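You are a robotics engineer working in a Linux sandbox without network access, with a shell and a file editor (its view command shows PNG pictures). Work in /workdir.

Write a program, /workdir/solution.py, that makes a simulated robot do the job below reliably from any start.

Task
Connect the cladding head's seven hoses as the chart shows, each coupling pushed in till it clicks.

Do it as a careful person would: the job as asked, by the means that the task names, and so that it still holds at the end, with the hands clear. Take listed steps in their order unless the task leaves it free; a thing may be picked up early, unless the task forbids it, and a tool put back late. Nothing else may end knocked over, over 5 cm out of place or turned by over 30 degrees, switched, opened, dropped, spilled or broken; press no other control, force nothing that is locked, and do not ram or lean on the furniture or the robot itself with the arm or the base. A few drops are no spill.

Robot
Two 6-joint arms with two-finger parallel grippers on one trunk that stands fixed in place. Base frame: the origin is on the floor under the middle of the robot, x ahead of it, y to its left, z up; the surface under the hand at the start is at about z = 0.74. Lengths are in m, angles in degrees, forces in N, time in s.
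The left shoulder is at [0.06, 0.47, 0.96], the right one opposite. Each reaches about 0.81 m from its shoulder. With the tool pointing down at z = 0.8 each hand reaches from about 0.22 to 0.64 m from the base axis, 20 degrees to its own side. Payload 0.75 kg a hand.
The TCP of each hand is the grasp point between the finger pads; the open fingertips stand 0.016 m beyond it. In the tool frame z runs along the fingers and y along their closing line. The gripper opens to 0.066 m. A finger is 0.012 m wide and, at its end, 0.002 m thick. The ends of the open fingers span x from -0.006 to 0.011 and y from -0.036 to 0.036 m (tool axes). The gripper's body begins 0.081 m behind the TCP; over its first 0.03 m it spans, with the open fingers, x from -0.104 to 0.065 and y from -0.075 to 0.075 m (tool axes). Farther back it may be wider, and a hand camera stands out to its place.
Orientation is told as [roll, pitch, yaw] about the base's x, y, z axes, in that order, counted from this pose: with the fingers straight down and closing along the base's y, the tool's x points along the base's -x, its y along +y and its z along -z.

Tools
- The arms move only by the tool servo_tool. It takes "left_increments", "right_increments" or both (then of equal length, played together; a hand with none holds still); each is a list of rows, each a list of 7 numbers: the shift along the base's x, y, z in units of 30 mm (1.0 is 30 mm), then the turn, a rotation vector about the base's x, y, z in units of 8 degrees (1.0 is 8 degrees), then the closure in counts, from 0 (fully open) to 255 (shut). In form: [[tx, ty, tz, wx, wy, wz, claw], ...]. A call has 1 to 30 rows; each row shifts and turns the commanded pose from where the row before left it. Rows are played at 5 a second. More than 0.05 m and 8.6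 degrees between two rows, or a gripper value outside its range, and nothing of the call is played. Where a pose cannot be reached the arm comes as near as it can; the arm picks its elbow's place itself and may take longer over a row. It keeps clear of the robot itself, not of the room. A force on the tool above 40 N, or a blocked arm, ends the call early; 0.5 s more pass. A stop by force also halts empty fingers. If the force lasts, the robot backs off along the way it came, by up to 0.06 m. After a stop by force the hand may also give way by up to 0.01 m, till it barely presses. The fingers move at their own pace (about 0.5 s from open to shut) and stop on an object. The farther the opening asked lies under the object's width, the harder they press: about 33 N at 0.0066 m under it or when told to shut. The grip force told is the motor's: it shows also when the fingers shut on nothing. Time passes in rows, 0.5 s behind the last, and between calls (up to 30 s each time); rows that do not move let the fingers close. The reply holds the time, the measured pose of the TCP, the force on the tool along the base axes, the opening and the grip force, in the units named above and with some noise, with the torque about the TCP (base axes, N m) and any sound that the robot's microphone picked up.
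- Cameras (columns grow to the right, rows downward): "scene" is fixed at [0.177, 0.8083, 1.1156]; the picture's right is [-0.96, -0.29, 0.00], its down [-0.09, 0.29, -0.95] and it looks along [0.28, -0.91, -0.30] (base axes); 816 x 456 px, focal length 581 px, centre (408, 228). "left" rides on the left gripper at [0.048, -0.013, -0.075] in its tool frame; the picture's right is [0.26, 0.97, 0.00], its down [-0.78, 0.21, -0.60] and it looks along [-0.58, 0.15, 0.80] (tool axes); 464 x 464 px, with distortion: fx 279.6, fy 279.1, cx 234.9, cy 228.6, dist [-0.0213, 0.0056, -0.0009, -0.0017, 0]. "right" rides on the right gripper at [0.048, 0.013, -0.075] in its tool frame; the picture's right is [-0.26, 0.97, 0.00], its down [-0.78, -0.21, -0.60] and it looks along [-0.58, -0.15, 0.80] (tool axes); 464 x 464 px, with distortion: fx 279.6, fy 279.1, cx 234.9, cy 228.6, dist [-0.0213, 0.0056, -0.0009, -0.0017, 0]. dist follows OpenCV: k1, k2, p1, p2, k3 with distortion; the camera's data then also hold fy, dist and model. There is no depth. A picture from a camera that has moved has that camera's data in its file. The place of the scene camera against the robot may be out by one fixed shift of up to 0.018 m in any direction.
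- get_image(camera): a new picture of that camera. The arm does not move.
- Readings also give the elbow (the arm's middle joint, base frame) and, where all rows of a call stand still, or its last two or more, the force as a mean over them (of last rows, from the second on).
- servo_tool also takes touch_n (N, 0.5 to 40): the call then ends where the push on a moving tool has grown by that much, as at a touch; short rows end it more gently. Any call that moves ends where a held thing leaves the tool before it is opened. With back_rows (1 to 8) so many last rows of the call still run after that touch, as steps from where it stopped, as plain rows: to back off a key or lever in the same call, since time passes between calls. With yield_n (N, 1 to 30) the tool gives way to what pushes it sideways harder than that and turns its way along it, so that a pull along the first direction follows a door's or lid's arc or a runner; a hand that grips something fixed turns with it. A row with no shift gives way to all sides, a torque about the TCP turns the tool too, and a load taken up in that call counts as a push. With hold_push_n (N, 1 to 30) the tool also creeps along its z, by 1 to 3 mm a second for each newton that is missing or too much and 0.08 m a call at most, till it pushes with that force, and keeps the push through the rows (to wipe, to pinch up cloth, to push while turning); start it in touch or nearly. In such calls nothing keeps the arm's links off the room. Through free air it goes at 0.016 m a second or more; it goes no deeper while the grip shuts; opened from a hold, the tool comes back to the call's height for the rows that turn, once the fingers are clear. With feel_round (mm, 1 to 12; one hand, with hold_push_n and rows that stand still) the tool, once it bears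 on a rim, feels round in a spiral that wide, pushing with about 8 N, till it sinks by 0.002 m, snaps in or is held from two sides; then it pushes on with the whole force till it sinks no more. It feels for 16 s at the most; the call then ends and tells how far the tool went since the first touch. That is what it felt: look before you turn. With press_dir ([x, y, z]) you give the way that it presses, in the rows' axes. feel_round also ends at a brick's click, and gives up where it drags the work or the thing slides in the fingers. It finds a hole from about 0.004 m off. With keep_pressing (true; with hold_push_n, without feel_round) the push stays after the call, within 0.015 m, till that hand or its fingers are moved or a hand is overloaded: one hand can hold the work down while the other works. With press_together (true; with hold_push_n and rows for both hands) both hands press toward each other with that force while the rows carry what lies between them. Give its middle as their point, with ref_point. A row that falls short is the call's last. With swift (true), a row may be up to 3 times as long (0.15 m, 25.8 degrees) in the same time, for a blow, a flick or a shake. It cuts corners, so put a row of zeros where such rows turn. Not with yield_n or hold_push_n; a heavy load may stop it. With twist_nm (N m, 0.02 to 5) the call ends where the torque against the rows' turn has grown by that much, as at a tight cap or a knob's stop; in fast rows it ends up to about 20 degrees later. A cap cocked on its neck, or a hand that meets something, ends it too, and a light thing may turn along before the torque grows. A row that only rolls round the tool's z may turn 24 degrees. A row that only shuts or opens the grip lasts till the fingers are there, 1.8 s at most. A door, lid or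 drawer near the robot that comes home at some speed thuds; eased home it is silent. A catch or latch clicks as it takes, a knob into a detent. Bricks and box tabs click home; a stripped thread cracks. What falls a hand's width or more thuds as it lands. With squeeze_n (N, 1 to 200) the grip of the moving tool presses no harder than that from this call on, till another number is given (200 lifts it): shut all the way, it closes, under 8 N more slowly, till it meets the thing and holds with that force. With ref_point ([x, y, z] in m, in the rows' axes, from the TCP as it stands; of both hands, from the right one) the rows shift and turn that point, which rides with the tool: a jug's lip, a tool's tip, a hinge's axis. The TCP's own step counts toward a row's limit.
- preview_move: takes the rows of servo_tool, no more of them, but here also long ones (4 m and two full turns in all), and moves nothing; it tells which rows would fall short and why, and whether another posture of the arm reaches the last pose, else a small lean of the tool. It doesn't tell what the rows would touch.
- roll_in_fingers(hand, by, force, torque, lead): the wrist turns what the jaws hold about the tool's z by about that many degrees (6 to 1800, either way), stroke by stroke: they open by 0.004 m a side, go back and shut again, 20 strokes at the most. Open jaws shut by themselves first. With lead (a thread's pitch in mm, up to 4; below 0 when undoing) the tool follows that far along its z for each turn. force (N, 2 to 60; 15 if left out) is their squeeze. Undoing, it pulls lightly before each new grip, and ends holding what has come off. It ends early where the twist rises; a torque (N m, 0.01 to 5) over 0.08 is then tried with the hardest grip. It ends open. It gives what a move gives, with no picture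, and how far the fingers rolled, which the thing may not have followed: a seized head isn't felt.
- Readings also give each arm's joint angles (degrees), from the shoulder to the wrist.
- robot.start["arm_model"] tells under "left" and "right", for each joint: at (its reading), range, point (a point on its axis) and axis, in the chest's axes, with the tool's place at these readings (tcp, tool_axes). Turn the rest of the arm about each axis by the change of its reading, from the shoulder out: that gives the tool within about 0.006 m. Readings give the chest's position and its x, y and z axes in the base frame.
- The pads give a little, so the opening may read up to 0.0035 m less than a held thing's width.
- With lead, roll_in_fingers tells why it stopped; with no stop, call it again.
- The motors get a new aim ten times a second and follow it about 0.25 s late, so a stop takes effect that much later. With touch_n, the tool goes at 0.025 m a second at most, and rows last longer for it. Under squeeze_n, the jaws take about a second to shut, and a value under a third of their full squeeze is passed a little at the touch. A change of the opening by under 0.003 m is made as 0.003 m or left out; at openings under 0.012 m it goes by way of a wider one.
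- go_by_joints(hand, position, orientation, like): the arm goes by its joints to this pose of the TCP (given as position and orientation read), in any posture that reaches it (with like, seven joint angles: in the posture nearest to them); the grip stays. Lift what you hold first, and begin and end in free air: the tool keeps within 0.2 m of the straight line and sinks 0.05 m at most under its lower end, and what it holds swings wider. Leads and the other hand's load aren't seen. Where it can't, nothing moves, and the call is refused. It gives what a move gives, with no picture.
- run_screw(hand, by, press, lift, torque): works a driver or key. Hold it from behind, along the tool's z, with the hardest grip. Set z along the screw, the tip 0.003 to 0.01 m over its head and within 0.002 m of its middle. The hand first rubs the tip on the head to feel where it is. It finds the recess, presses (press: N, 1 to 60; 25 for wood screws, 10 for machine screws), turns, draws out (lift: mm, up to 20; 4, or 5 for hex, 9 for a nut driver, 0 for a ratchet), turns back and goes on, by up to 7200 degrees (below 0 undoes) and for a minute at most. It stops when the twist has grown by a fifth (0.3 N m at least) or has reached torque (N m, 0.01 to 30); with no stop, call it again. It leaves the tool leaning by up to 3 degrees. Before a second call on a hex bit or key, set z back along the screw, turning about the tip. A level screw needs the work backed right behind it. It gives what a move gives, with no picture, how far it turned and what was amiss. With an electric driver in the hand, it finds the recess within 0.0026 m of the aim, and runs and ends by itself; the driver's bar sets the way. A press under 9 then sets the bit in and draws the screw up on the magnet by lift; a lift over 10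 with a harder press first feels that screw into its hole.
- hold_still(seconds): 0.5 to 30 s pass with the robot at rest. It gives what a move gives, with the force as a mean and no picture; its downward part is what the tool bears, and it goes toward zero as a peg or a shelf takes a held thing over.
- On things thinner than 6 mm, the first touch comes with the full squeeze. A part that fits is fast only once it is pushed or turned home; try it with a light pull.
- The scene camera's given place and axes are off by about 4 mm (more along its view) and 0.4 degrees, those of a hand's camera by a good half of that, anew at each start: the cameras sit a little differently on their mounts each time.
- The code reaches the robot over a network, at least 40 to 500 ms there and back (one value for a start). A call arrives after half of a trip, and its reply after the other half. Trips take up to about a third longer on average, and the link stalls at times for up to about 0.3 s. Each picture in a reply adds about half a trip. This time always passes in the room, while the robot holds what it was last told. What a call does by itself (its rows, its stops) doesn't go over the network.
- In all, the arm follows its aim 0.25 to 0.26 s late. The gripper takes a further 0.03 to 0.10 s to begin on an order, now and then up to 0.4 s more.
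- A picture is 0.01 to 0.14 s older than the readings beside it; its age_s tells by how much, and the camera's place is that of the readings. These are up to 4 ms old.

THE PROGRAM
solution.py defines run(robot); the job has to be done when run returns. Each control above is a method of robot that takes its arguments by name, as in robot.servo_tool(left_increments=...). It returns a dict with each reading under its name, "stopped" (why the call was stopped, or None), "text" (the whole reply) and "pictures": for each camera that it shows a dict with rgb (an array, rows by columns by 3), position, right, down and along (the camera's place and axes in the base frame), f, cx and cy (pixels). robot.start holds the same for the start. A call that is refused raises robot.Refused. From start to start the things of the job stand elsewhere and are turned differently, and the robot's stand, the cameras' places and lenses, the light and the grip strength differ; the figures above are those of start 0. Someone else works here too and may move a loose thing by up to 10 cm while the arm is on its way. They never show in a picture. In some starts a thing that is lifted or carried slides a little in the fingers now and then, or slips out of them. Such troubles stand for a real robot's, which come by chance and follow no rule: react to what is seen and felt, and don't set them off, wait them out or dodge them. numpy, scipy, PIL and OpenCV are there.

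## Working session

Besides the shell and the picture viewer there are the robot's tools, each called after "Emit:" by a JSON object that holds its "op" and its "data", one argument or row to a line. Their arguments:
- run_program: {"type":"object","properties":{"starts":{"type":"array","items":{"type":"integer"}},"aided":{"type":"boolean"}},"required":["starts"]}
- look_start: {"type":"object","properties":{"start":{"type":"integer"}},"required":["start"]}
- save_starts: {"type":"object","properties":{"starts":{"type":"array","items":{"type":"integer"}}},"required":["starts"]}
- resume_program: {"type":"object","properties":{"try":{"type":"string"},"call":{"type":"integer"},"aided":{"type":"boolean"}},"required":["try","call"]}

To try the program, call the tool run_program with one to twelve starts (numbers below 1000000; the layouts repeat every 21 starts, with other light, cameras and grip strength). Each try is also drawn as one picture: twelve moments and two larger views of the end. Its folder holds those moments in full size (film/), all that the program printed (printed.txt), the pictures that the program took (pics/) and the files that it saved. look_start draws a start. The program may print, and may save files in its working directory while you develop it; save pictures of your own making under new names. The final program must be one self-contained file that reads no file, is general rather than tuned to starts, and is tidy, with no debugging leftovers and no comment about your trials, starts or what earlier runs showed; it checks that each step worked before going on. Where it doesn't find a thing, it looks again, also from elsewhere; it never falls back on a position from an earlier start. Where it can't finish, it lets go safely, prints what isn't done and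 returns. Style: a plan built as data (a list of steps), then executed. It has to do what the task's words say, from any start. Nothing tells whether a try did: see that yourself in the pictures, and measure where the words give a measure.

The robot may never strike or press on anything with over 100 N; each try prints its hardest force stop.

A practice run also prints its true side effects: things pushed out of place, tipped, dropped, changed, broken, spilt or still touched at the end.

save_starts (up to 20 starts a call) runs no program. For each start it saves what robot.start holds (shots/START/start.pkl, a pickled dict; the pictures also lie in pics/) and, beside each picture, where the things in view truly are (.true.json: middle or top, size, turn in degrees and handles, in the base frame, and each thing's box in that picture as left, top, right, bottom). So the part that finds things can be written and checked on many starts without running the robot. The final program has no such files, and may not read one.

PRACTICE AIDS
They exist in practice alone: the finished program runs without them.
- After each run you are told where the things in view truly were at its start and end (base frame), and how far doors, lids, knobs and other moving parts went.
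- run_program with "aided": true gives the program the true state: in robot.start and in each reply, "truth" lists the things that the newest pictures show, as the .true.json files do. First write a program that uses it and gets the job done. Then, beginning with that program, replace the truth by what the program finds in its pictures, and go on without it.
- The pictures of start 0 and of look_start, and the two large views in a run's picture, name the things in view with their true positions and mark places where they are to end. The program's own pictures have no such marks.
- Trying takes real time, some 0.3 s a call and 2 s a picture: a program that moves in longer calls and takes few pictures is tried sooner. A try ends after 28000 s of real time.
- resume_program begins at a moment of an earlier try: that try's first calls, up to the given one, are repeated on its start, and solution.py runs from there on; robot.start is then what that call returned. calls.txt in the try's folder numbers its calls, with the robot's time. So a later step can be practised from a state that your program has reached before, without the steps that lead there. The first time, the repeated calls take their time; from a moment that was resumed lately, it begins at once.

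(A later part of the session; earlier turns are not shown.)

```bash
cd /workdir && cat parts/p00_head.py parts/p55_grasp.py parts/p60_cell.py
```

```text
"""Connects the cladding head's seven hoses as the chart shows."""
import base64
import contextlib
import itertools
import re
import zlib
from dataclasses import dataclass, field
from functools import partial
from typing import Callable

import cv2
import numpy as np
from scipy import ndimage
from scipy.optimize import least_squares, linear_sum_assignment
from scipy.spatial.transform import Rotation

TABLE_Z = 0.74
HANDS = ("left", "right")
SIDE = {"left": 1.0, "right": -1.0}
UP = np.array([0.0, 0.0, 1.0])
TOOL_DOWN = np.diag([-1.0, 1.0, -1.0])


class Trouble(Exception):
    """A step did not work."""


# ---------------------------------------------------------------- geometry

def unit(v):
    v = np.asarray(v, float)
    return v / np.maximum(np.linalg.norm(v, axis=-1, keepdims=True), 1e-12)


def turn(v):
    """The rotation matrix of a rotation vector."""
    return cv2.Rodrigues(np.asarray(v, float))[0]


def turn_of(R):
    """The rotation vector of a rotation matrix."""
    return Rotation.from_matrix(R).as_rotvec()


def heading(yaw):
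    return np.array([np.cos(yaw), np.sin(yaw), 0.0])


def yaw_of(v):
    return float(np.arctan2(v[1], v[0]))


def wrap(angle):
    return (angle + np.pi) % (2 * np.pi) - np.pi


def hand_axes(yaw, pitch, roll=0.0):
    """Tool axes with the fingers leaning ahead by pitch and rolled about the heading."""
    return turn(UP * yaw) @ turn([roll, 0, 0]) @ turn([0, -pitch, 0]) @ TOOL_DOWN


def sample(image, uv, outside=0.0):
    """Bilinear look-up of an image at pixel places of any shape."""
    flat = np.nan_to_num(uv.reshape(-1, 2), nan=-9.0).astype(np.float32)
    width = 1024
    flat = np.vstack([flat, np.zeros((-len(flat) % width, 2), np.float32)])
    values = cv2.remap(image, flat.reshape(-1, width, 2), None, cv2.INTER_LINEAR,
                       borderValue=(outside,) * 4)
    values = values.reshape((-1,) + image.shape[2:])[:uv.size // 2]
    return values.reshape(uv.shape[:-1] + image.shape[2:])


def peak(score):
    """Column, row and height of the highest point of a score map, between pixels."""
    _, best, _, (x, y) = cv2.minMaxLoc(score)
    if not (0 < x < score.shape[1] - 1 and 0 < y < score.shape[0] - 1):
        return x, y, -1.0

    def vertex(a, b):
        return 0.5 * (a - b) / min(a - 2 * best + b, -1e-9)
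    return (x + vertex(score[y, x - 1], score[y, x + 1]),
            y + vertex(score[y - 1, x], score[y + 1, x]), best)


def camera_pose(picture):
    axes = np.array([picture["right"], picture["down"], picture["along"]], float).T
    return np.array(picture["position"], float), Rotation.from_matrix(axes).as_matrix()


class View:
    """A hand camera's picture with its lens and its place in the base frame."""

    def __init__(self, picture, hand, joints):
        self.hand, self.joints = hand, joints
        self.rgb = np.ascontiguousarray(picture["rgb"])
        self.grey = cv2.cvtColor(self.rgb, cv2.COLOR_RGB2GRAY).astype(np.float32)
        self.told = self.p, self.R = camera_pose(picture)
        self.K = np.array([[picture["f"], 0, picture["cx"]],
                           [0, picture.get("fy", picture["f"]), picture["cy"]], [0, 0, 1.0]])
        self.dist = np.array(picture.get("dist", [0.0] * 5), float)
        self.free = np.ones(self.grey.shape, np.float32)
        self.paints = self.shares = None

    def project(self, points, pose=None):
        p, R = pose or (self.p, self.R)
        c = (np.asarray(points, float) - p) @ R
        depth = np.maximum(c[..., 2], 1e-4)
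        x, y = np.clip(c[..., 0] / depth, -2, 2), np.clip(c[..., 1] / depth, -2, 2)
        k1, k2, p1, p2, k3 = self.dist
        r = x * x + y * y
        gain = 1 + r * (k1 + r * (k2 + r * k3))
        u = x * gain + 2 * p1 * x * y + p2 * (r + 2 * x * x)
        v = y * gain + p1 * (r + 2 * y * y) + 2 * p2 * x * y
        return np.stack([self.K[0, 0] * u + self.K[0, 2], self.K[1, 1] * v + self.K[1, 2]], -1)

    def rays(self, uv):
        flat = cv2.undistortPoints(np.asarray(uv, float).reshape(-1, 1, 2), self.K, self.dist)
        return unit(np.c_[flat.reshape(-1, 2), np.ones(len(flat))]) @ self.R.T

    def at_height(self, uv, z):
        rays = self.rays(uv)
        return self.p + rays * ((z - self.p[2]) / np.minimum(rays[:, 2], -1e-3))[:, None]


# ---------------------------------------------------------------- ways to hold a coupling

BODY_WIDTHS = 0.0110, 0.0145
HOSE_WIDTHS = 0.0025, 0.0090


@dataclass
class Grasp:
    """Where the fingers go round a coupling: how far behind its tip, and how far to its left and right."""
    hold: float
    left: float
    right: float
    cost: float


def find_grasp(coupling, clutter):
    """The grasp with most room for the fingers. clutter(points) tells what else lies on the bench."""
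    ahead = heading(yaw_of(coupling.axis))
    aside, across = np.cross(UP, ahead), np.arange(0.0095, 0.021, 0.001)
    grasps = []
    for cost, hold in ((0.0, 0.03), (0.3, 0.026), (0.5, 0.033), (0.8, 0.022), (1.5, 0.019)):
        stations = coupling.at(hold + np.linspace(-0.003, 0.011, 8)) - 0.002 * UP
        reaches = []
        for side in (aside, -aside):
            taken = clutter(stations[:, None] + across[:, None] * side).mean(0)
            room = across[np.argmax(np.r_[taken[:-1] > 0.2, True])]
            reaches.append(np.clip(room - 0.004, 0.0088, 0.015))
            cost += 3 * min(1.0, taken[1:4].mean() / 0.5) + (0.015 - reaches[-1]) / 0.01
        grasps.append(Grasp(hold, *reaches, cost))
    return min(grasps, key=lambda grasp: grasp.cost)


OPEN_GRASP = Grasp(0.03, 0.015, 0.015, 0.0)


def finger_points(p, R, opening, heights=(0.0,)):
    """Points on the fingers' outer faces, at heights above their ends."""
    return p + np.array([[x, side * (opening / 2 + 0.002 + 0.43 * height), 0.016 - height]
                         for height in heights for x in (-0.0018 - 0.15 * height, 0.0086 + 0.15 * height)
                         for side in (-1, 1)]) @ R.T


def held_pose(held, tip, yaw, rise=0.0, roll=0.0):
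    """The tool's pose that puts a held coupling's tip at a place, heading along yaw."""
    left = unit([0, 1, 0] - held.axis[1] * held.axis)
    axes = np.array([held.axis, left, np.cross(held.axis, left)])
    R = turn(UP * yaw) @ turn([0, -rise, 0]) @ turn([roll, 0, 0]) @ axes
    return tip - R @ held.tip, R


USUAL_HOLD = Coupling("white", np.array([-0.029, 0.0, 0.02]), np.array([-0.966, 0.0, 0.259]))


# ---------------------------------------------------------------- the work place

BLOCK_TOP_Z = 0.806
BLOCK_END = 0.023
BENCH_HALF = 0.52
# Where a hand looks at the chart from: x, y (to its own side) and z, then in degrees
# its turn away from the chart, its pitch and its roll.
GAUGING = [(0.36, 0.30, 1.00, 0, 0, 0), (0.42, 0.36, 0.86, 25, 10, -20), (0.44, 0.20, 0.85, -20, 15, 20),
           (0.33, 0.12, 0.98, 15, 20, 15), (0.43, 0.03, 0.85, 10, 25, -20), (0.38, 0.02, 0.92, -15, 0, -25),
           (0.34, 0.22, 0.87, 0, 10, 0)]
# Where a hand looks down from: x, y (to its own side) and pitch in degrees. It rests at the last one.
SURVEY = [(0.28, 0.04, -12), (0.33, 0.22, -18), (0.34, 0.41, -18)]
SECOND_SURVEY = [(0.34, 0.11, -5), (0.40, 0.31, -12), (0.36, 0.52, -15)]


def finger_free(views):
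    """The part of a hand's pictures that its open fingers leave free."""
    brightest = np.max([view.rgb.max(2) / np.percentile(view.grey, 75) for view in views], 0)
    dark = cv2.morphologyEx((brightest < 0.55).astype(np.uint8), cv2.MORPH_OPEN, np.ones((5, 5)))
    return 1 - cv2.dilate(dark, np.ones((5, 5))).astype(np.float32)


class Cell:
    """The robot at its bench, with what it has found out about it."""

    def __init__(self, robot):
        self.heard = set()
        self.hands = {name: Hand(robot, name, self.heard) for name in HANDS}
        self.models = {name: hand.model for name, hand in self.hands.items()}
        self.chart_views, self.sightings = [], []
        self.row = self.along = self.ports = self.letters = None
        self.plugged = {}  # the coupling that sits in each port, home or not
        self.clicked = set()
        self.doubtful = {}  # ports that have to be looked at, with the colour that they may hold
        self.missed = []  # hand and place of each failure to take something up
        self.failed = []  # hand and port of each start of a coupling that came to nothing
        self.hoses = []
        self.checked = False

    def other(self, hand):
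        return self.hands[HANDS[1 - HANDS.index(hand.name)]]

    @staticmethod
    def station(hand, x, y, pitch):
        return np.array([x, hand.side * y, 0.98]), hand_axes(0, np.radians(pitch))

    def resting(self, hand):
        return np.linalg.norm(self.station(hand, *SURVEY[-1])[0] - hand.p) < 0.03

    def rest(self, hand):
        if not self.resting(hand):
            hand.opening = OPEN
            hand.travel([self.station(hand, *SURVEY[-1])], speed=0.35)

    def call(self, hand):
        """Makes way for a hand."""
        self.rest(self.other(hand))
        return hand

    def sight_chart(self, hand, shift):
        """Looks at the chart and the ports in many postures."""
        finder, views, middle = ChartFinder(), [], np.array([0.76, 0.12, 0.0])
        for x, y, z, away, pitch, roll in GAUGING:
            p = np.array([x, hand.side * y, z]) + shift
            yaw = 0.75 * yaw_of(middle - p) + hand.side * np.radians(away)
            R = hand_axes(yaw, np.radians(pitch), hand.side * np.radians(roll))
            if np.isinf(hand.strain(p, R)):
                continue
            hand.travel([(p, R)])
            views.append(hand.look())
            found = finder.sighting(views[-1])
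            if found:
                self.sightings.append((views[-1], *found))
                p, R = found[0]
                middle = views[-1].p + views[-1].R @ R.T @ (on_sheet([210, 120]) - p)
        hand.open_free = finger_free(views)
        for view in views:
            view.free = hand.open_free
        self.chart_views += views

    def gauge_arms(self, attempt):
        """Finds the arms' errors and the ports from sights of the chart and the ports, and reads the chart."""
        for hand in self.hands.values():
            self.sight_chart(self.call(hand), min(attempt, 1) * 0.025 * (heading(2.0 * attempt) + 0.5 * UP))
        if any(sum(view.hand == name for view, _, _ in self.sightings) < 4 for name in HANDS):
            raise Trouble("the chart was not seen often enough")

        def fit(*ports):
            _, row, badness = gauge(self.models, self.sightings, *ports)
            for view in self.chart_views:
                self.models[view.hand].place(view)
            for hand in self.hands.values():
                hand.p, hand.R = hand.model.true_tool(hand.q)
            return row, badness
        fit()
        row, seen = find_row(self.chart_views)
        if seen < 11:
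            raise Trouble("the ports were not found")
        for reach in (0.007, 0.003):
            holes = [(view, i, uv) for view in self.chart_views for i, port in enumerate(port_places(row))
                     if np.linalg.norm(port - view.p) < 0.33
                     and (uv := find_hole(view, port, row[2], reach)) is not None]
            row, badness = fit(row, holes)
        note("gauge", len(self.chart_views), [sum(s[0].hand == h for s in self.sightings) for h in HANDS], "seen", seen, "holes", len(holes), "bad", np.percentile(badness, [50, 90, 100]), "row", row)
        if len(holes) < 18:
            raise Trouble("the ports were not seen often enough")
        if np.median(badness) > 1.2:
            self.chart_views, self.sightings = [], []
            raise Trouble("the sights of the chart and the ports don't agree")
        self.row, self.along, self.ports = row, heading(row[2]), dict(zip(PORT_NAMES, port_places(row)))
        self.letters = read_letters(self.sightings)
        if self.letters is None:
            raise Trouble("the chart can't be read")
        keep(self)

    @property
    def middle(self):
        return (self.ports[PORT_NAMES[0]] + self.ports[PORT_NAMES[-1]]) / 2

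    def on_bench(self, points):
        """Which points lie well within the bench's ends."""
        return np.abs((points - self.middle) @ np.cross(UP, self.along)) < BENCH_HALF

    def by_blocks(self, points, ahead, aside):
        """Which points lie farther than ahead beyond the ports' mouths, and within aside of a block."""
        offsets = points[..., None, :] - np.array(list(self.ports.values()))
        return ((offsets[..., 0, :] @ self.along > ahead)
                & (np.abs(offsets @ np.cross(UP, self.along)).min(-1) < BLOCK_END + aside))

    def can_lie(self, coupling):
        return not self.by_blocks(coupling.tip, 0.014, 0.02)

    def seated(self, port, colour, depth=HOME_DEPTH):
        """A coupling as it sits in a port."""
        return Coupling(colour, self.ports[port] + depth * self.along, self.along)

    def at_port(self, hand, port):
        """Whether a hand's fingers are round the coupling that sits in a port."""
        return np.linalg.norm(hand.p + hand.R @ PADS - self.plugged[port].at(0.035)) < 0.022

    def survey(self, closely=False):
        """Looks over the whole bench."""
        stations = sorted(SURVEY + SECOND_SURVEY * closely, key=lambda station: station[1])
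        first, second = sorted(self.hands.values(), key=lambda hand: abs(hand.p[1]) + hand.p[2])
        views = []
        for hand, order in ((first, stations), (second, stations[::-1])):
            self.call(hand).opening = OPEN
            for station in order:
                p, R = self.station(hand, *station)
                if np.linalg.norm(p - hand.p) > 0.03:
                    hand.travel([(p, R)], speed=0.35)
                views.append(hand.look())
        note("SURVEY", [v.n for v in views])
        return Bench(views, self.can_lie)

    def in_port(self, view, port, colour):
        """The coupling that a picture shows in a port, or None."""
        def prior(tip, axis):
            off = tip - self.ports[port]
            return np.r_[(off - self.along * (off @ self.along)) / 0.0007, (axis - self.along) / 0.04]
        found = max((fit_coupling([view], self.seated(port, colour, depth), prior)
                     for depth in (0.004, 0.0085, HOME_DEPTH)), key=lambda found: found.score)
        note("      in port", port, round(self.depth_in(port, found) * 1000, 1), round(found.score, 2))
        return found if found.score > 0.15 else None

    def depth_in(self, port, coupling):
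        return (coupling.tip - self.ports[port]) @ self.along

    def look_at_port(self, port):
        """A picture of a port from as steeply above as a hand can get."""
        options = []
        for hand in self.hands.values():
            poses = []
            for pitch, roll, back in itertools.product((0, 15, 30), (0, 15, 30), (0.02, 0.04, 0.06)):
                R = hand_axes(self.row[2], np.radians(pitch), -hand.side * np.radians(roll))
                p = self.ports[port] - back * self.along - 0.065 * R[:, 2]
                poses.append((pitch / 15 + roll / 30 + back / 0.02, p, R))
            options.append((*hand.easiest(sorted(poses, key=lambda pose: pose[0])), hand))
        _, p, R, hand = min(options, key=lambda option: option[0])
        self.call(hand).opening = OPEN
        hand.travel([(p, R)])
        return hand.look()

    def inspect(self):
        """Looks at the ports that are in doubt, and notes what they hold."""
        popped = "pop" in self.heard
        if popped:
            self.heard.discard("pop")
            self.doubtful.update({port: coupling.colour for port, coupling in self.plugged.items()})
        for port in sorted(self.doubtful, key=PORT_NAMES.index):
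            view, colour = self.look_at_port(port), self.doubtful.pop(port)
            found = self.in_port(view, port, colour)
            if find_hole(view, self.ports[port], self.row[2], 0.003) is not None:
                self.plugged.pop(port, None)
                self.clicked.discard(port)
                note("EMPTY", port)
            elif found and (port not in self.clicked or popped and self.depth_in(port, found) < 0.01):
                self.plugged[port] = found
                self.clicked.discard(port)
```

```bash
cd /workdir && cat parts/p70_handling.py
```

```text
# ---------------------------------------------------------------- taking up, carrying and putting down

APPROACH = 0.0, 0.04
HOSE_OPENING = 0.024
# The two close looks at a coupling: the heights above the grasp and the shifts aside to choose from.
CLOSE_LOOKS = ((0.085, 0.06, 0.105), (0.045, -0.045, 0.03, -0.03, 0.0)), ((0.04, 0.055, 0.07, 0.085, 0.105), (0.0,))
# No place on a hose that is plugged at both ends is farther from those two together.
PLUGGED_REACH = 0.37


def fingers_clear(cell, p, R, opening):
    """Whether the fingers keep off the blocks and the plugged couplings."""
    points = finger_points(p, R, opening, np.arange(0, 0.07, 0.007))
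    if (cell.by_blocks(points, -0.003, 0.015) & (points[:, 2] < BLOCK_TOP_Z + 0.004)).any():
        return False
    for port, coupling in cell.plugged.items():
        body = (cell.seated(port, coupling.colour).at(np.arange(0.015, 0.07, 0.005)) - p) @ R
        height = 0.016 - body[:, 2]
        if ((height > -0.009) & (np.abs(body[:, 0] - PADS[0]) < 0.014 + 0.15 * height)
                & (np.abs(body[:, 1]) < opening / 2 + 0.01 + 0.43 * height)).any():
            return False
    return True


def grasp_pose(cell, hand, coupling, grasp):
    """The cost and the tool's pose for a grasp; the cost is infinite where the hand can't get at it."""
    held, opening, options = coupling.at(grasp.hold), grasp.left + grasp.right, []
    slope = np.degrees(np.arcsin(coupling.axis[2]))
    for pitch, roll in itertools.product((15, 21, 9, 27, 4), (0, 10, -10)):
        R = hand_axes(yaw_of(coupling.axis), np.radians(pitch + slope), np.radians(roll))
        z = max(TABLE_Z + 0.0012, held[2] - 0.0062) - finger_points(0, R, opening)[:, 2].min()
        p = held + R[:, 2] * (z - held[2]) / R[2, 2] + R[:, 1] * (grasp.left - grasp.right) / 2
        if -20 < pitch + slope < 40 and fingers_clear(cell, p, R, opening):
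            options.append((grasp.cost + abs(pitch - 16) / 10 + abs(roll) / 8, p, R))
    return hand.easiest(sorted(options, key=lambda option: option[0]), APPROACH)


def reach_for(cell, hand, coupling, grasp):
    _, p, R = grasp_pose(cell, hand, coupling, grasp)
    if p is None:
        raise Trouble("the fingers can't get at the coupling")
    return p, R


def way_clear(cell, hand, p, R):
    """Whether the wide open fingers get from where they are to a pose, even if they sag."""
    return all(fingers_clear(cell, hand.p + share * (p - hand.p) - 0.006 * UP, R, OPEN) for share in (1, 0.8, 0.6, 0.4))


def look_closely(cell, hand, coupling, grasp):
    """Looks at a loose coupling from the side and from just above. Gives its pose and the views."""
    hand.opening, views = OPEN, []
    for heights, shifts in CLOSE_LOOKS:
        p, R = reach_for(cell, hand, coupling, grasp)
        aside, rim = np.sign(R[1, 1] * hand.side) * R[:, 1], outline(coupling.tip, coupling.axis, p + UP)[0]
        places = [p - above * R[:, 2] + shift * aside for above in heights for shift in shifts]
        hand.travel([hand.easiest((0.4 * i + 8 * (1 - hand.would_see(place, R, rim)), place, R)
                                  for i, place in enumerate(places) if way_clear(cell, hand, place, R))[1:]])
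        view = hand.look()
        if views:
            found = fit_coupling(views + [view], coupling, lying_like(coupling, 0.005))
        else:
            guesses = [coupling] + [found for found in spot_couplings(view, coupling.at(MIDDLE)[2])
                                    if found.colour == coupling.colour and found.gap(coupling) < 0.014]
            found = max((fit_coupling([view], guess, lying_like(coupling, 0.0015)) for guess in guesses),
                        key=lambda found: found.score)
        note("   close", found.tip, round(found.axis[2], 2), round(found.score, 2))
        if found.score > 0.3:
            coupling = found
            views.append(view)
    if view not in views:
        raise Trouble("the coupling is no longer where it lay")
    if abs(coupling.axis[2]) < 0.07 and abs(coupling.at(MIDDLE)[2] - LYING_Z) < 0.0035:
        coupling = fit_coupling(views, coupling, lying(spread=0.0003))
    return coupling, views


def overlaid(views, coupling, hold, colour):
    """Whether a hose of a colour runs over a coupling so that the fingers would shut round both."""
    heights, shifts = np.arange(0.008, 0.036, 0.002), np.linspace(-0.009, 0.009, 13)
    lines = (coupling.at(hold + np.linspace(-0.006, 0.006, 5)) + heights[:, None, None, None] * UP
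             + shifts[:, None, None] * unit(np.cross(UP, coupling.axis)))
    return np.min([sample(shares(view)[colour], view.project(lines)) for view in views], 0).mean(-1).max() > 0.75


def go_down(hand, p, R):
    """Brings the open fingers down along their length to a pose."""
    def short():
        return (p - hand.p) @ R[:, 2]
    for above in (0.022, 0.013, 0.005, 0.0):
        hand.step(p - above * R[:, 2], R, rows=max(2, int(short() / 0.016)))
        if not hand.stopped and short() > above + 0.004 and hand.force[2] < 4:
            hand.step(p - above * R[:, 2], R)
        if hand.stopped or short() > above + 0.007:
            raise Trouble("the fingers met something on their way down")
    note("   down", ((hand.p - p) * 1000).round(1), hand.force)


def close_on(hand, coupling):
    """Shuts the fingers on a coupling's body and tells how it lies in them."""
    hand.grip(SHUT)
    if not BODY_WIDTHS[0] < hand.width < BODY_WIDTHS[1]:
        raise Trouble("the fingers missed the coupling's body")
    view = hand.look()
    p, R = view.tool
    axis = unit(coupling.axis - R[:, 1] * (coupling.axis @ R[:, 1]))
    between = Coupling(coupling.colour, coupling.tip - R[:, 1] * ((coupling.tip - p) @ R[:, 1]), axis)
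    held = fit_coupling([view], between, lying_like(between, 0.0004)).in_tool(p, R)
    note("   held", hand.width, (held.tip * 1000).round(1), held.axis.round(3), round(held.score, 2), round(held.nipple, 2))
    return held


def take_up(cell, hand, coupling, grasp):
    """Takes a loose coupling by its body and tells how it lies in the fingers."""
    cell.missed.append((hand, coupling.at(MIDDLE)))
    coupling, views = look_closely(cell, cell.call(hand), coupling, grasp)
    grasp = find_grasp(coupling, lambda points: sum(
        sample(shares(views[-1])[colour], views[-1].project(points)) for colour in COLOURS))
    fast = {hose.colour for hose in cell.hoses if hose.count(cell.plugged) == 2} - {coupling.colour}
    if any(overlaid(views, coupling, grasp.hold, colour) for colour in fast):
        cell.missed.append(cell.missed[-1])
        raise Trouble("a plugged hose lies over the coupling")
    note("take", hand.name, coupling.colour, coupling.tip, round(np.degrees(yaw_of(coupling.axis))), "slope", round(coupling.axis[2], 2), "score", round(coupling.score, 2), "hold", grasp.hold, round(grasp.left, 3), round(grasp.right, 3))
    hand.grip(grasp.left + grasp.right)
    go_down(hand, *reach_for(cell, hand, coupling, grasp))
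    held = close_on(hand, coupling)
    if held.score < 0.25 and held.nipple < 0.5:
        raise Trouble("the coupling can't be made out in the fingers")
    hand.rise()
    check_hold(hand)
    cell.missed.pop()
    return held


def check_hold(hand):
    if hand.width < BODY_WIDTHS[0]:
        raise Trouble("the coupling slipped out of the fingers")


def carrying(hand, held, tip, rise=0, yaw=0.0):
    """The cost and pose of carrying a coupling at a place, turned as little from yaw as the reach allows."""
    options = [(inward / 15 + roll / 15 + more / 10,
                *held_pose(held, np.array(tip), yaw - hand.side * np.radians(inward), np.radians(rise + more),
                           -hand.side * np.radians(roll)))
               for inward, roll, more in itertools.product((0, 20, 40), (0, 15, 30), (0, 15, 30))]
    return hand.easiest(sorted(options, key=lambda option: option[0]))


def laying(hand, held, y, side):
    """The costs and poses that lay a hanging hose down with its free end to one side of y."""
    return [carrying(hand, held, [x, y + side * aside, z], rise) for x, aside, z, rise in
            ((0.395, 0.16, 1.175, 25), (0.395, 0.16, 1.09, 20), (0.385, 0.08, 0.995, 10), (0.405, 0.02, 0.89, 0))]


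def landing(y, side):
    """About where the free end comes to lie when a hose is laid down like that."""
    return Coupling("white", np.array([0.31, y + side * 0.18, LYING_Z]), heading(side * np.pi / 2))


def hang_and_lay(hand, held, y, side):
    """Lifts a whole hose off the bench by one end, and lays its other end down to one side of y.

    At the top the held end is tipped up steeply, so that an end which lies across it slides off."""
    x0, y0, _ = held.in_base(hand.p, hand.R).tip
    inward = hand.side * max(hand.side * y0, 0.06)
    way = [carrying(hand, held, [(x0 + 0.4) / 2, (y0 + inward) / 2, 0.97], 10),
           carrying(hand, held, [0.4, inward, 1.175], 25), carrying(hand, held, [0.4, inward, 1.21], 60)]
    for nearer in (0.0, 0.03, 0.06, 0.1):
        down = laying(hand, held, y + hand.side * nearer, side)
        if all(np.isfinite(pose[0]) for pose in down):
            break
    hand.travel([pose[1:] for pose in way if np.isfinite(pose[0])] + [down[0][1:]], speed=0.18)
    check_hold(hand)
    hand.travel([pose[1:] for pose in down[1:]], speed=0.15)
    check_hold(hand)


def carry(hand, held, y):
    """Carries the end of a hose whose other end is plugged over to y."""
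    now = held.in_base(hand.p, hand.R)
    way = [carrying(hand, held, [(now.tip[0] + 0.4) / 2, now.tip[1], 0.88], yaw=yaw_of(now.axis) * 0.7),
           carrying(hand, held, [0.42, (now.tip[1] + 3 * y) / 4, 0.88])]
    hand.travel([pose[1:] for pose in way if np.isfinite(pose[0])], speed=0.15)
    check_hold(hand)


def setting_down(hand, held, place):
    return hand.easiest((roll / 15, *held_pose(held, place.tip + 0.008 * UP, yaw_of(place.axis), 0.0,
                                               -hand.side * np.radians(roll))) for roll in (0, 10, 20, 28))


def put_down(hand, held, place):
    """Lays a held coupling on the bench and lets it go."""
    _, p, R = setting_down(hand, held, place)
    if p is None:
        raise Trouble("a place is out of reach")
    hand.travel([(p + 0.04 * UP, R), (p, R)], speed=0.1)
    hand.grip(0.026)
    hand.rise(0.08)


def passing_place(giver, bench):
    """A clear place where one hand can put a coupling down for the other."""
    ring = np.array([radius * heading(yaw) for radius in (0.008, 0.02, 0.032) for yaw in np.arange(12) * np.pi / 6])

    def cost(place):
        return (0.5 * setting_down(giver, USUAL_HOLD, place)[0] + 12 * bench.clutter(place.at(MIDDLE) + ring).mean()
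                + abs(abs(place.tip[1]) - 0.09) / 0.04)
    return min((Coupling("white", np.array([x, -giver.side * y, LYING_Z]), heading(-giver.side * np.radians(35)))
                for x, y in itertools.product(np.arange(0.36, 0.45, 0.02), np.arange(0.03, 0.13, 0.015))), key=cost)


def hose_grip(cell, bench, colour):
    """The hand and the pose to grip a loose hose, as far from the blocks and from other hoses as can be."""
    places, ways = bench.stretches(colour)
    behind, aside = (cell.middle - places) @ cell.along, np.cross(UP, ways)
    costs = np.where((behind > 0.07) & (behind < 0.315) & cell.on_bench(places), -behind / 0.02, np.inf)
    for ahead, across in itertools.product((-0.006, 0.006), (-0.016, -0.01, 0.01, 0.016)):
        costs += 2 * bench.clutter(places + ahead * ways + across * aside)
    for hose in cell.hoses:
        if hose.colour == colour and hose.count(cell.plugged) == 2:
            ends = [cell.seated(port, colour).at(FERRULE_END) for port in hose.ports]
            costs[sum(np.linalg.norm(places - end, axis=1) for end in ends) < PLUGGED_REACH] = np.inf
    for _, missed in cell.missed:
        costs += 5.0 * (np.linalg.norm(places - missed, axis=1) < 0.02)
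    options = []
    for hand in cell.hands.values():
        poses = []
        for i, way, pitch in itertools.product(np.argsort(costs)[:120:4], (1, -1), (0, 12, -12)):
            R = hand_axes(yaw_of(way * ways[i]), np.radians(pitch))
            p = places[i] - PADS[0] * R[:, 0]
            p = p + R[:, 2] * (TABLE_Z - finger_points(p, R, HOSE_OPENING)[:, 2].min()) / R[2, 2]
            poses.append((costs[i] + abs(pitch) / 12 + abs(yaw_of(way * ways[i]) + hand.side * 0.8), p, R))
        options.append((*hand.easiest(poses, APPROACH), hand))
    _, p, R, hand = min(options, key=lambda option: option[0])
    if p is None:
        raise Trouble(f"no loose {colour} hose can be taken up")
    return hand, p, R


def shift_hose(cell, bench, colour):
    """Lifts out a loose hose whose couplings can't be got at, and lays it down where the bench is clear."""
    hand, p, R = hose_grip(cell, bench, colour)
    note("SHIFT", hand.name, p, round(np.degrees(yaw_of(-R[:, 0]))))
    cell.missed.append((hand, p + R @ PADS))
    cell.call(hand).opening = HOSE_OPENING
    hand.travel([(p - APPROACH[1] * R[:, 2], R)])
    go_down(hand, p, R)
    hand.grip(SHUT)
    hand.rise()
    note("   hose", hand.width)
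    if not HOSE_WIDTHS[0] < hand.width < HOSE_WIDTHS[1]:
        raise Trouble("the fingers missed the hose")
    strip = np.moveaxis(np.mgrid[0.25:0.52:0.005, -0.06:0.06:0.003, 0:1], 0, -1)
    y = min(hand.side * np.arange(0.14, 0.49, 0.02), key=lambda y: (
        bench.clutter(strip + [0, y, 0]).mean() + 0.01 * abs(y) + (not cell.on_bench(np.array([0.4, y, 0])))))
    across = np.copysign(np.pi / 2, yaw_of(-R[:, 0]))
    turns = [hand_axes(across * share, np.radians(pitch), np.radians(roll))
             for share, pitch, roll in itertools.product((1, 0.7), (0, 15, -15), (0, 15, -15))]
    places = np.array([(0.3, p[1], 0.88), (0.34, p[1], 1.06), (0.45, y, 1.06), (0.44, y, 0.98), (0.34, y, 0.9),
                       (0.25, y, 0.775)])
    way = [hand.easiest((i, place, axes) for i, axes in enumerate(turns)) for place in places]
    note("   to", y, [round(pose[0], 1) for pose in way])
    hand.travel([pose[1:] for pose in way], speed=0.15)
    note("   hose", hand.width)
    hand.grip(HOSE_OPENING)
    hand.rise(0.08)


def let_go(cell, hand):
    """Puts down the coupling that a hand carries, opens the hand and takes it up."""
    carries = hand.opening == SHUT and hand.width > HOSE_WIDTHS[1] and hand.p[2] > TABLE_Z + 0.03
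    if carries and not any(cell.at_port(hand, port) for port in cell.plugged):
        place = np.array([0.42, hand.side * max(hand.side * hand.p[1], 0.05), LYING_Z])
        with contextlib.suppress(Trouble):
            hand.step(hand.p - 0.025 * cell.along, hand.R, rows=3)
            put_down(hand, USUAL_HOLD, Coupling("white", place, heading(0.0)))
    with contextlib.suppress(Trouble):
        if hand.opening == SHUT:
            hand.grip(0.024)
        if hand.p[2] < 0.83:
            hand.rise()
```

```bash
cd /workdir && cat parts/p80_plugging.py
```

```text
# ---------------------------------------------------------------- plugging

# The tries at a port: how far above its middle the nipple is aimed, and whether it is felt in.
ENTRIES = [(0.0004, False), (0.0011, False), (0.0004, True), (-0.0005, False), (0.0004, True)]
MOST_PUSH = 32.0
PORT_OPENING = 0.021
# How deep a nipple slides in before it meets the catch, and how much of it is then to be seen at most.
STARTED_DEPTH, MOST_BARE = 0.0085, 0.0068
# How far behind its tip the pads take a coupling to pull it out, and its hose to push it home.
PULLING_HOLD, PUSHING_HOLD = 0.033, FERRULE_END + 0.007


def plugging(cell, hand, held, port):
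    """The cost of plugging a held coupling into a port, and the tool's axes for it."""
    tip = cell.ports[port] + 0.009 * cell.along
    return hand.easiest((roll / 12, *held_pose(held, tip, cell.row[2], 0.0, -hand.side * np.radians(roll)))
                        for roll in (0, 7, 14, 20, 25, 30))[::2]


def plug_costs(cell, port):
    return {hand: plugging(cell, hand, USUAL_HOLD, port)[0] + 2.5 * cell.failed.count((hand, port))
            for hand in cell.hands.values()}


def line_up(cell, hand, held, port):
    """Brings a held coupling in front of a port. Gives the tool's pose at which its tip enters, and its hold."""
    now, mouth, along = held, cell.ports[port], cell.along
    for gap in (0.028, 0.013, 0.013):
        R = plugging(cell, hand, now, port)[1]
        if R is None:
            raise Trouble("the port is out of reach with this hold")
        p = mouth - gap * along - R @ now.tip
        if np.linalg.norm(p - hand.p) > 0.04:
            hand.travel([(p - 0.035 * along + 0.035 * UP, R), (p - 0.008 * along + 0.004 * UP, R)], speed=0.12)
        hand.step(p - 0.004 * along, R, rows=2)
        hand.step(p, R)
        check_hold(hand)
        view = hand.look()
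        last, now = now, track(view, held)
        pixel = find_hole(view, cell.ports[port], cell.row[2], 0.004)
        if pixel is not None:
            ray = view.rays(pixel)[0]
            mouth = view.p + ray * ((cell.ports[port] - view.p) @ ray)
        note("   line", port, gap, "moved", ((now.tip - held.tip) * 1000).round(1), round(np.degrees(np.arcsin(now.axis[2]) - np.arcsin(held.axis[2])), 1), "score", round(now.score, 2), "hole", pixel is not None and ((mouth - cell.ports[port]) * 1000).round(1))
        if now.score < 0.2 or not 0.0 < now.axis[2] < 0.6 or not 0.012 < -now.tip[0] < 0.042:
            raise Trouble("the coupling has shifted too far in the fingers")
        if gap < 0.02 and now.gap(last) < 0.002:
            break
    R = turn(np.cross(R @ now.axis, along)) @ R
    return mouth - R @ now.tip, R, now


class Line:
    """A hand's way into a port, through the pose p, R."""

    def __init__(self, hand, p, R, along):
        self.hand, self.p, self.R, self.along = hand, p, R, along

    def depth(self):
        return (self.hand.p - self.p) @ self.along

    def astray(self):
        return np.linalg.norm(self.hand.p - self.p - self.depth() * self.along)

    def load(self):
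        return -self.hand.force @ self.along

    def go_on(self, further, harder=0.0):
        self.hand.step(self.p + (self.depth() + further) * self.along, self.R, harder * self.along,
                       rows=1 + int(harder / 5))


def slide_in(hand, line, by_feel):
    """Takes a nipple from just before a port into it, as far as it goes under a light push."""
    idle = line.load()
    if by_feel:
        hand.feel_round(line.along)
        if line.astray() < 0.0045:
            line.p = hand.p - line.depth() * line.along
    else:
        line.go_on(0.0035)
    for _ in range(7):
        if (hand.stopped or line.astray() > 0.0035 or line.depth() > STARTED_DEPTH
                or line.load() - idle > (12 if line.depth() > 0.0035 else 7)):
            break
        line.go_on(0.002, 1.5)
        note("      in", ((hand.p - line.p) * 1000).round(1), hand.force)


def start_in(cell, hand, held, port):
    """Puts a held coupling's nipple well into a port, so that it stays there by itself."""
    along = cell.along
    cell.heard.discard("snap")
    for higher, by_feel in ENTRIES:
        p, R, now = line_up(cell, hand, held, port)
        cell.doubtful[port] = held.colour
        line = Line(hand, p + higher * UP, R, along)
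        for gap in (0.008, 0.004, 0.0015):
            hand.step(line.p - gap * along, R)
        check_hold(hand)
        lead = hand.lead()
        note("   front", ((hand.p - p) * 1000).round(1), hand.force)
        slide_in(hand, line, by_feel)
        view = hand.look()
        bare, depth = bare_nipple(view, now), line.depth()
        entered = bare < MOST_BARE and 0.005 < depth < 0.018
        note("   entered?", entered, round(line.depth() * 1000, 1), "bare", round(bare * 1000, 1), "load", round(line.load(), 1), "feel", by_feel)
        hand.ease(lead)
        check_hold(hand)
        if entered or "snap" in cell.heard:
            hand.grip(PORT_OPENING)
            cell.plugged[port] = cell.seated(port, held.colour, min(depth, STARTED_DEPTH))
            del cell.doubtful[port]
            return
        if bare > MOST_BARE + 0.0015:
            held = track(view, held, (cell.ports[port] + 0.0005 * along, along))
        for _ in range(4):
            if line.depth() > -0.01:
                line.go_on(-0.007)
    raise Trouble("the nipple did not go into the port")


def strain_till(cell, hand, R, way, sound):
    """Pushes or pulls along a way till a sound is heard, and rocks when the arm can give little more."""
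    line, lead, at_most = Line(hand, hand.p, R, way), hand.lead(), 0

    def over():
        return hand.stopped or sound in cell.heard or hand.width < HOSE_WIDTHS[0] or line.depth() > 0.022

    def spare():
        return min(hand.spare_push(way), MOST_PUSH - line.load())
    for _ in range(16):
        line.go_on(0.0005, np.clip(spare(), 0.0, 6.0 if line.load() < 14 else 3.5))
        note("      push", ((hand.p - line.p) * 1000).round(1), hand.force, "spare", round(hand.spare_push(way), 1), sound * (sound in cell.heard))
        at_most += spare() < 1.5
        if not over() and (spare() < 5 or line.load() > 22):
            hand.rock(way)
            note("      rock", ((hand.p - line.p) * 1000).round(1), hand.force, "spare", round(hand.spare_push(way), 1), sound * (sound in cell.heard))
        if over() or at_most > 3:
            break
    hand.ease(lead)


def straddle(cell, hand, port, behind, R):
    """Brings the open fingers' pads round a plugged coupling or its hose, so far behind its tip."""
    p = cell.ports[port] + (cell.depth_in(port, cell.plugged[port]) - behind) * cell.along - R @ PADS
    hand.step(p, R, rows=2)
    hand.settle(p, R, tries=2)
    note("   straddle", ((hand.p - p) * 1000).round(1))


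def push_home(cell, hand, port):
    """Takes a started coupling by the hose behind its ferrule, and pushes it in till it clicks."""
    R = hand.R
    for _ in range(3):
        straddle(cell, hand, port, PUSHING_HOLD, R)
        hand.grip(SHUT)
        note("   regrip", hand.width, hand.force)
        if HOSE_WIDTHS[0] < hand.width < HOSE_WIDTHS[1]:
            strain_till(cell, hand, R, cell.along, "snap")
        hand.grip(PORT_OPENING)
        if "snap" in cell.heard:
            return
        found = cell.in_port(hand.look(), port, cell.plugged[port].colour)
        if found is None:
            break
        cell.plugged[port] = found
    raise Trouble("the coupling did not click")


def come_over(cell, port, behind, attempt):
    """Brings a hand's open fingers just above a plugged coupling or its hose."""
    costs = plug_costs(cell, port)
    hands = sorted((hand for hand in costs if np.isfinite(costs[hand])), key=costs.get)
    if not hands:
        raise Trouble("the port is out of reach")
    hand = cell.call(hands[attempt % len(hands)])
    R = plugging(cell, hand, USUAL_HOLD, port)[1]
    p = cell.plugged[port].at(behind) - R @ PADS
    hand.opening = PORT_OPENING
    hand.travel([(p - 0.07 * R[:, 2], R)])
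    for above in (0.035, 0.015):
        hand.step(p - above * R[:, 2], R, rows=2)
    return hand


def unplug(cell, port):
    """Draws a coupling out of its port. Gives the hand, and how the coupling lies in its fingers."""
    coupling = cell.plugged[port]
    hand = come_over(cell, port, PULLING_HOLD, 0)
    straddle(cell, hand, port, PULLING_HOLD, hand.R)
    held = close_on(hand, coupling)
    cell.doubtful[port] = coupling.colour
    strain_till(cell, hand, hand.R, -cell.along, "pop")
    if "pop" not in cell.heard:
        hand.grip(PORT_OPENING)
        raise Trouble("the coupling does not come out")
    cell.heard.discard("pop")
    cell.clicked.discard(port)
    del cell.plugged[port]
    hand.step(hand.p - 0.025 * cell.along, hand.R, rows=3)
    check_hold(hand)
    del cell.doubtful[port]
    return hand, held
```

```bash
cd /workdir && cat parts/p90_plan.py
```

```text
# ---------------------------------------------------------------- the steps

PASSING_COST = 8.0
HOPELESS = 17.0


@dataclass(eq=False)
class Hose:
    """A line of the chart, with what helps to know its hose's free end once the other is plugged."""
    colour: str
    ports: tuple
    others: list = field(default_factory=list)  # the couplings as they lay before it was lifted
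    free_end: Coupling = None  # about where its free end should lie
    side: int = 0  # the side of the port on which it was laid

    def __str__(self):
        return f"the {self.colour} hose from {self.ports[0]} to {self.ports[1]}"

    def count(self, ports):
        return sum(port in ports for port in self.ports)


def missed_by(cell, coupling):
    """The hands that have failed to take a coupling up where it lies, once for each failure."""
    return [hand for hand, place in cell.missed if np.linalg.norm(place - coupling.at(MIDDLE)) < 0.012]


def doubt(cell, coupling):
    """A cost for a coupling that is ill seen, or that a hand has failed to take up."""
    return 6.0 * len(missed_by(cell, coupling)) + 10.0 * (coupling.score < TRUSTED)


def urgency(cell, bench, coupling):
    """How much a loose hose would be in the way of plugged ones: it lies close before the white ones' ports."""
    ports = [cell.ports[port] for hose in cell.hoses if hose.colour == "white" for port in hose.ports]
    pair = [other.tip for other in bench.of_colour(coupling.colour) if np.linalg.norm(other.tip - coupling.tip) < 0.07]
    return max(np.interp(np.linalg.norm((tip - port)[:2]), (0.04, 0.08, 0.15, 0.2), (7, 2, 2, 0))
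               for tip in pair for port in ports)


def fetch_costs(cell, coupling, grasp):
    """For each hand: what it costs to get a coupling into it, and the hand that has to take it up."""
    direct = {hand: grasp_pose(cell, hand, coupling, grasp)[0] + 3.0 * missed_by(cell, coupling).count(hand)
              for hand in cell.hands.values()}
    return {hand: min((direct[hand], hand), (direct[cell.other(hand)] + PASSING_COST, cell.other(hand)),
                      key=lambda option: option[0]) for hand in direct}


def beginnings(cell, hose):
    """The ways to begin a hose: cost, port, hand, and the side on which its free end is laid."""
    options = []
    for (port, last), side in itertools.product((hose.ports, hose.ports[::-1]), (1, -1)):
        y = cell.ports[port][1]
        for hand, cost in plug_costs(cell, port).items():
            if np.isfinite(cost):
                cost += 0.5 * max(pose[0] for pose in laying(hand, USUAL_HOLD, y, side))
                cost += 3 * (side * (cell.ports[last][1] - y) < 0) + 20 * (abs(y + side * 0.2) > 0.54)
            if np.isfinite(cost):
                fetch = fetch_costs(cell, landing(y, side), OPEN_GRASP)
                cost += min(fetch[taker][0] + more for taker, more in plug_costs(cell, last).items())
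                options.append((cost, port, hand, side))
    return options


@contextlib.contextmanager
def trying(cell, hand, port):
    """Remembers it if a hand fails to get a coupling into a port, so that other ways are preferred."""
    try:
        yield
    except Trouble:
        cell.failed.append((hand, port))
        raise


def lay_and_start(cell, hose, hand, held, port, side):
    hose.free_end, hose.side = landing(cell.ports[port][1], side), side
    with trying(cell, hand, port):
        hang_and_lay(hand, held, cell.ports[port][1], side)
        start_in(cell, hand, held, port)


def start_first_end(cell, hose, attempt):
    """Starts one end of a loose hose in one of its ports, or brings the hose to where a hand can do that."""
    bench, options, ways = cell.survey(closely=attempt > 0), [], beginnings(cell, hose)
    for coupling in bench.of_colour(hose.colour):
        grasp, curl, doubts = find_grasp(coupling, bench.clutter), bench.curl(coupling), doubt(cell, coupling)
        fetch, bonus = fetch_costs(cell, coupling, grasp), urgency(cell, bench, coupling)
        options += [(cost + fetch[hand][0] + doubts - bonus + 2.5 * (curl != side),
                     coupling, grasp, fetch[hand][1], port, hand, side)
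                    for cost, port, hand, side in ways if doubts < HOPELESS and np.isfinite(cost + fetch[hand][0])]
    if not options:
        if not attempt:
            raise Trouble(f"no loose {hose.colour} coupling can be taken up")
        shift_hose(cell, bench, hose.colour)
        return
    cost, coupling, grasp, giver, port, hand, side = min(options, key=lambda option: option[0])
    note("FIRST", hose.colour, port, hand.name, "side", side, "curl", bench.curl(coupling), "giver", giver.name, "cost", round(cost, 1), "at", coupling.tip, "of", len(bench.of_colour(hose.colour)))
    held = take_up(cell, giver, coupling, grasp)
    if giver is hand:
        hose.others = bench.loose
        lay_and_start(cell, hose, hand, held, port, side)
    else:
        place = passing_place(giver, bench)
        hang_and_lay(giver, held, place.tip[1] + giver.side * 0.03, giver.side)
        put_down(giver, held, place)


def begin_again(cell, hose, bench, side):
    """Unplugs a hose whose free end can't be got at, and lays it down anew."""
    port = next(port for port in hose.ports if port in cell.plugged)
    note("AGAIN", port, side)
    hose.others = bench.loose
    lay_and_start(cell, hose, *unplug(cell, port), port, side)


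def find_free_end(cell, hose, bench):
    """The loose coupling that is on the same hose as the plugged one, or None where that isn't clear."""
    plugged = cell.seated(next(port for port in hose.ports if port in cell.plugged), hose.colour)
    costs = bench.mates(plugged)
    for coupling in costs:
        unmoved = any(other.colour == hose.colour and other.gap(coupling) < 0.006 for other in hose.others)
        costs[coupling] += (15.0 * unmoved + 8.0 * (coupling.score < TRUSTED)
                            + min(6.0, np.linalg.norm(coupling.tip - hose.free_end.tip) / 0.025))
    order = sorted(costs, key=costs.get)
    note("mates", [(c.tip[:2].round(3).tolist(), float(round(costs[c], 1)), float(round(bench.way(c, plugged)[0], 1))) for c in order[:2]], len(costs))
    if sum(other.colour == hose.colour and other.count(cell.plugged) < 2 for other in cell.hoses) == 1:
        return min(order, key=lambda coupling: costs[coupling] + doubt(cell, coupling), default=None)
    best, second = (sorted(costs.values()) + [np.inf] * 2)[:2]
    return order[0] if best < 32 and second > best + 6 else None


def start_second_end(cell, hose, attempt):
    """Starts the free end of a begun hose in its other port, or brings it to where a hand can do that."""
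    port = next(port for port in hose.ports if port not in cell.plugged)
    bench = cell.survey(closely=attempt > 0)
    coupling, costs = find_free_end(cell, hose, bench), {}
    if coupling is not None and doubt(cell, coupling) < HOPELESS:
        hose.free_end, grasp = coupling, find_grasp(coupling, bench.clutter)
        fetch = fetch_costs(cell, coupling, grasp)
        costs = {hand: fetch[hand][0] + cost for hand, cost in plug_costs(cell, port).items()}
    if np.isinf(min(costs.values(), default=np.inf)):
        if not attempt:
            raise Trouble("the hose's free end can't be taken up")
        begin_again(cell, hose, bench, hose.side if attempt == 1 else -hose.side)
        return
    hand = min(costs, key=costs.get)
    giver = fetch[hand][1]
    note("SECOND", hose.colour, port, hand.name, "giver", giver.name, "cost", round(costs[hand], 1), "at", coupling.tip, round(np.degrees(yaw_of(coupling.axis))))
    held = take_up(cell, giver, coupling, grasp)
    if giver is hand:
        with trying(cell, hand, port):
            carry(hand, held, cell.ports[port][1])
            start_in(cell, hand, held, port)
    else:
        hose.free_end = passing_place(giver, bench)
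        carry(giver, held, hose.free_end.tip[1])
        put_down(giver, held, hose.free_end)


def click_in(cell, hose, attempt):
    """Pushes a hose's started coupling home."""
    port = next(port for port in hose.ports if port in cell.plugged and port not in cell.clicked)
    near = [hand for hand in cell.hands.values() if cell.at_port(hand, port)]
    if not near:
        cell.heard.discard("snap")
    hand = near[0] if near else come_over(cell, port, PUSHING_HOLD, attempt)
    cell.doubtful[port] = hose.colour
    if "snap" not in cell.heard:
        push_home(cell, hand, port)
    del cell.doubtful[port]
    cell.plugged[port] = cell.seated(port, hose.colour)
    cell.clicked.add(port)
    cell.checked = False
    note("PLUGGED", port)
    hand.rise()


def check_ports(cell, _attempt):
    cell.doubtful.update({port: coupling.colour for port, coupling in cell.plugged.items()})
    cell.inspect()
    cell.checked = True


def clear_hands(cell, _attempt):
    for hand in cell.hands.values():
        let_go(cell, hand)
        cell.rest(hand)


# ---------------------------------------------------------------- the plan

@dataclass
class Step:
    title: str
    act: Callable[[int], None]  # is given the number of the attempt
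    done: Callable[[], bool]
    ready: Callable[[], bool] = lambda: True
    attempts: int = 9
    tried: int = 0
    trouble: str = ""


def hoses_on_chart(letters):
    """The hoses in the order of work: the green one lies among the white ones, and long spans go under short ones."""
    white = sorted(zip("1234", letters), key=lambda ports: PORT_NAMES.index(ports[0]) - PORT_NAMES.index(ports[1]))
    return [Hose("green", ("ARGON", "GAS")), *(Hose("white", ports) for ports in white),
            Hose("blue", ("COLD", "IN")), Hose("red", ("WARM", "OUT"))]


def hose_steps(cell, hose):
    def started():
        return hose.count(cell.plugged)

    def home():
        return hose.count(cell.clicked)

    def none_half_done():
        return all(other.colour != hose.colour or other.count(cell.plugged) != 1 for other in cell.hoses)
    return [
        Step(f"start one end of {hose}", partial(start_first_end, cell, hose), lambda: started() > 0,
             ready=none_half_done),
        Step(f"click in one end of {hose}", partial(click_in, cell, hose), lambda: home() > 0,
             ready=lambda: started() > 0),
        Step(f"start the other end of {hose}", partial(start_second_end, cell, hose), lambda: started() == 2,
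             ready=lambda: started() == 1 and home() == 1),
        Step(f"click in the other end of {hose}", partial(click_in, cell, hose), lambda: home() == 2,
             ready=lambda: started() == 2),
    ]


def make_plan(cell):
    cell.hoses = hoses_on_chart(cell.letters)
    return [*(step for hose in cell.hoses for step in hose_steps(cell, hose)),
            Step("look that every coupling sits in its port", partial(check_ports, cell), lambda: cell.checked),
            Step("take the hands clear", partial(clear_hands, cell),
                 lambda: all(cell.resting(hand) for hand in cell.hands.values()))]


def execute(cell, plan):
    """Keeps taking the first open step of a plan, also one that has come undone. Gives those that stay undone."""
    while step := next((s for s in plan if s.tried < s.attempts and not s.done() and s.ready()), None):
        step.tried += 1
        try:
            step.act(step.tried - 1)
            if "pop" in cell.heard:
                raise Trouble("a coupling has come out")
        except Trouble as trouble:
            step.trouble = str(trouble)
            note("TROUBLE", trouble)
            for hand in cell.hands.values():
                let_go(cell, hand)
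            with contextlib.suppress(Trouble):
                cell.inspect()
    return [step for step in plan if not step.done()]


def run(robot):
    cell = Cell(robot)
    undone = execute(cell, [Step("find the ports and read the chart", cell.gauge_arms,
                                 lambda: cell.letters is not None, attempts=3)])
    undone = undone or execute(cell, make_plan(cell))
    for step in undone:
        print("Not done:", step.title, f"({step.trouble})" if step.trouble else "")
    if not undone:
        print("All seven hoses are connected.")
```

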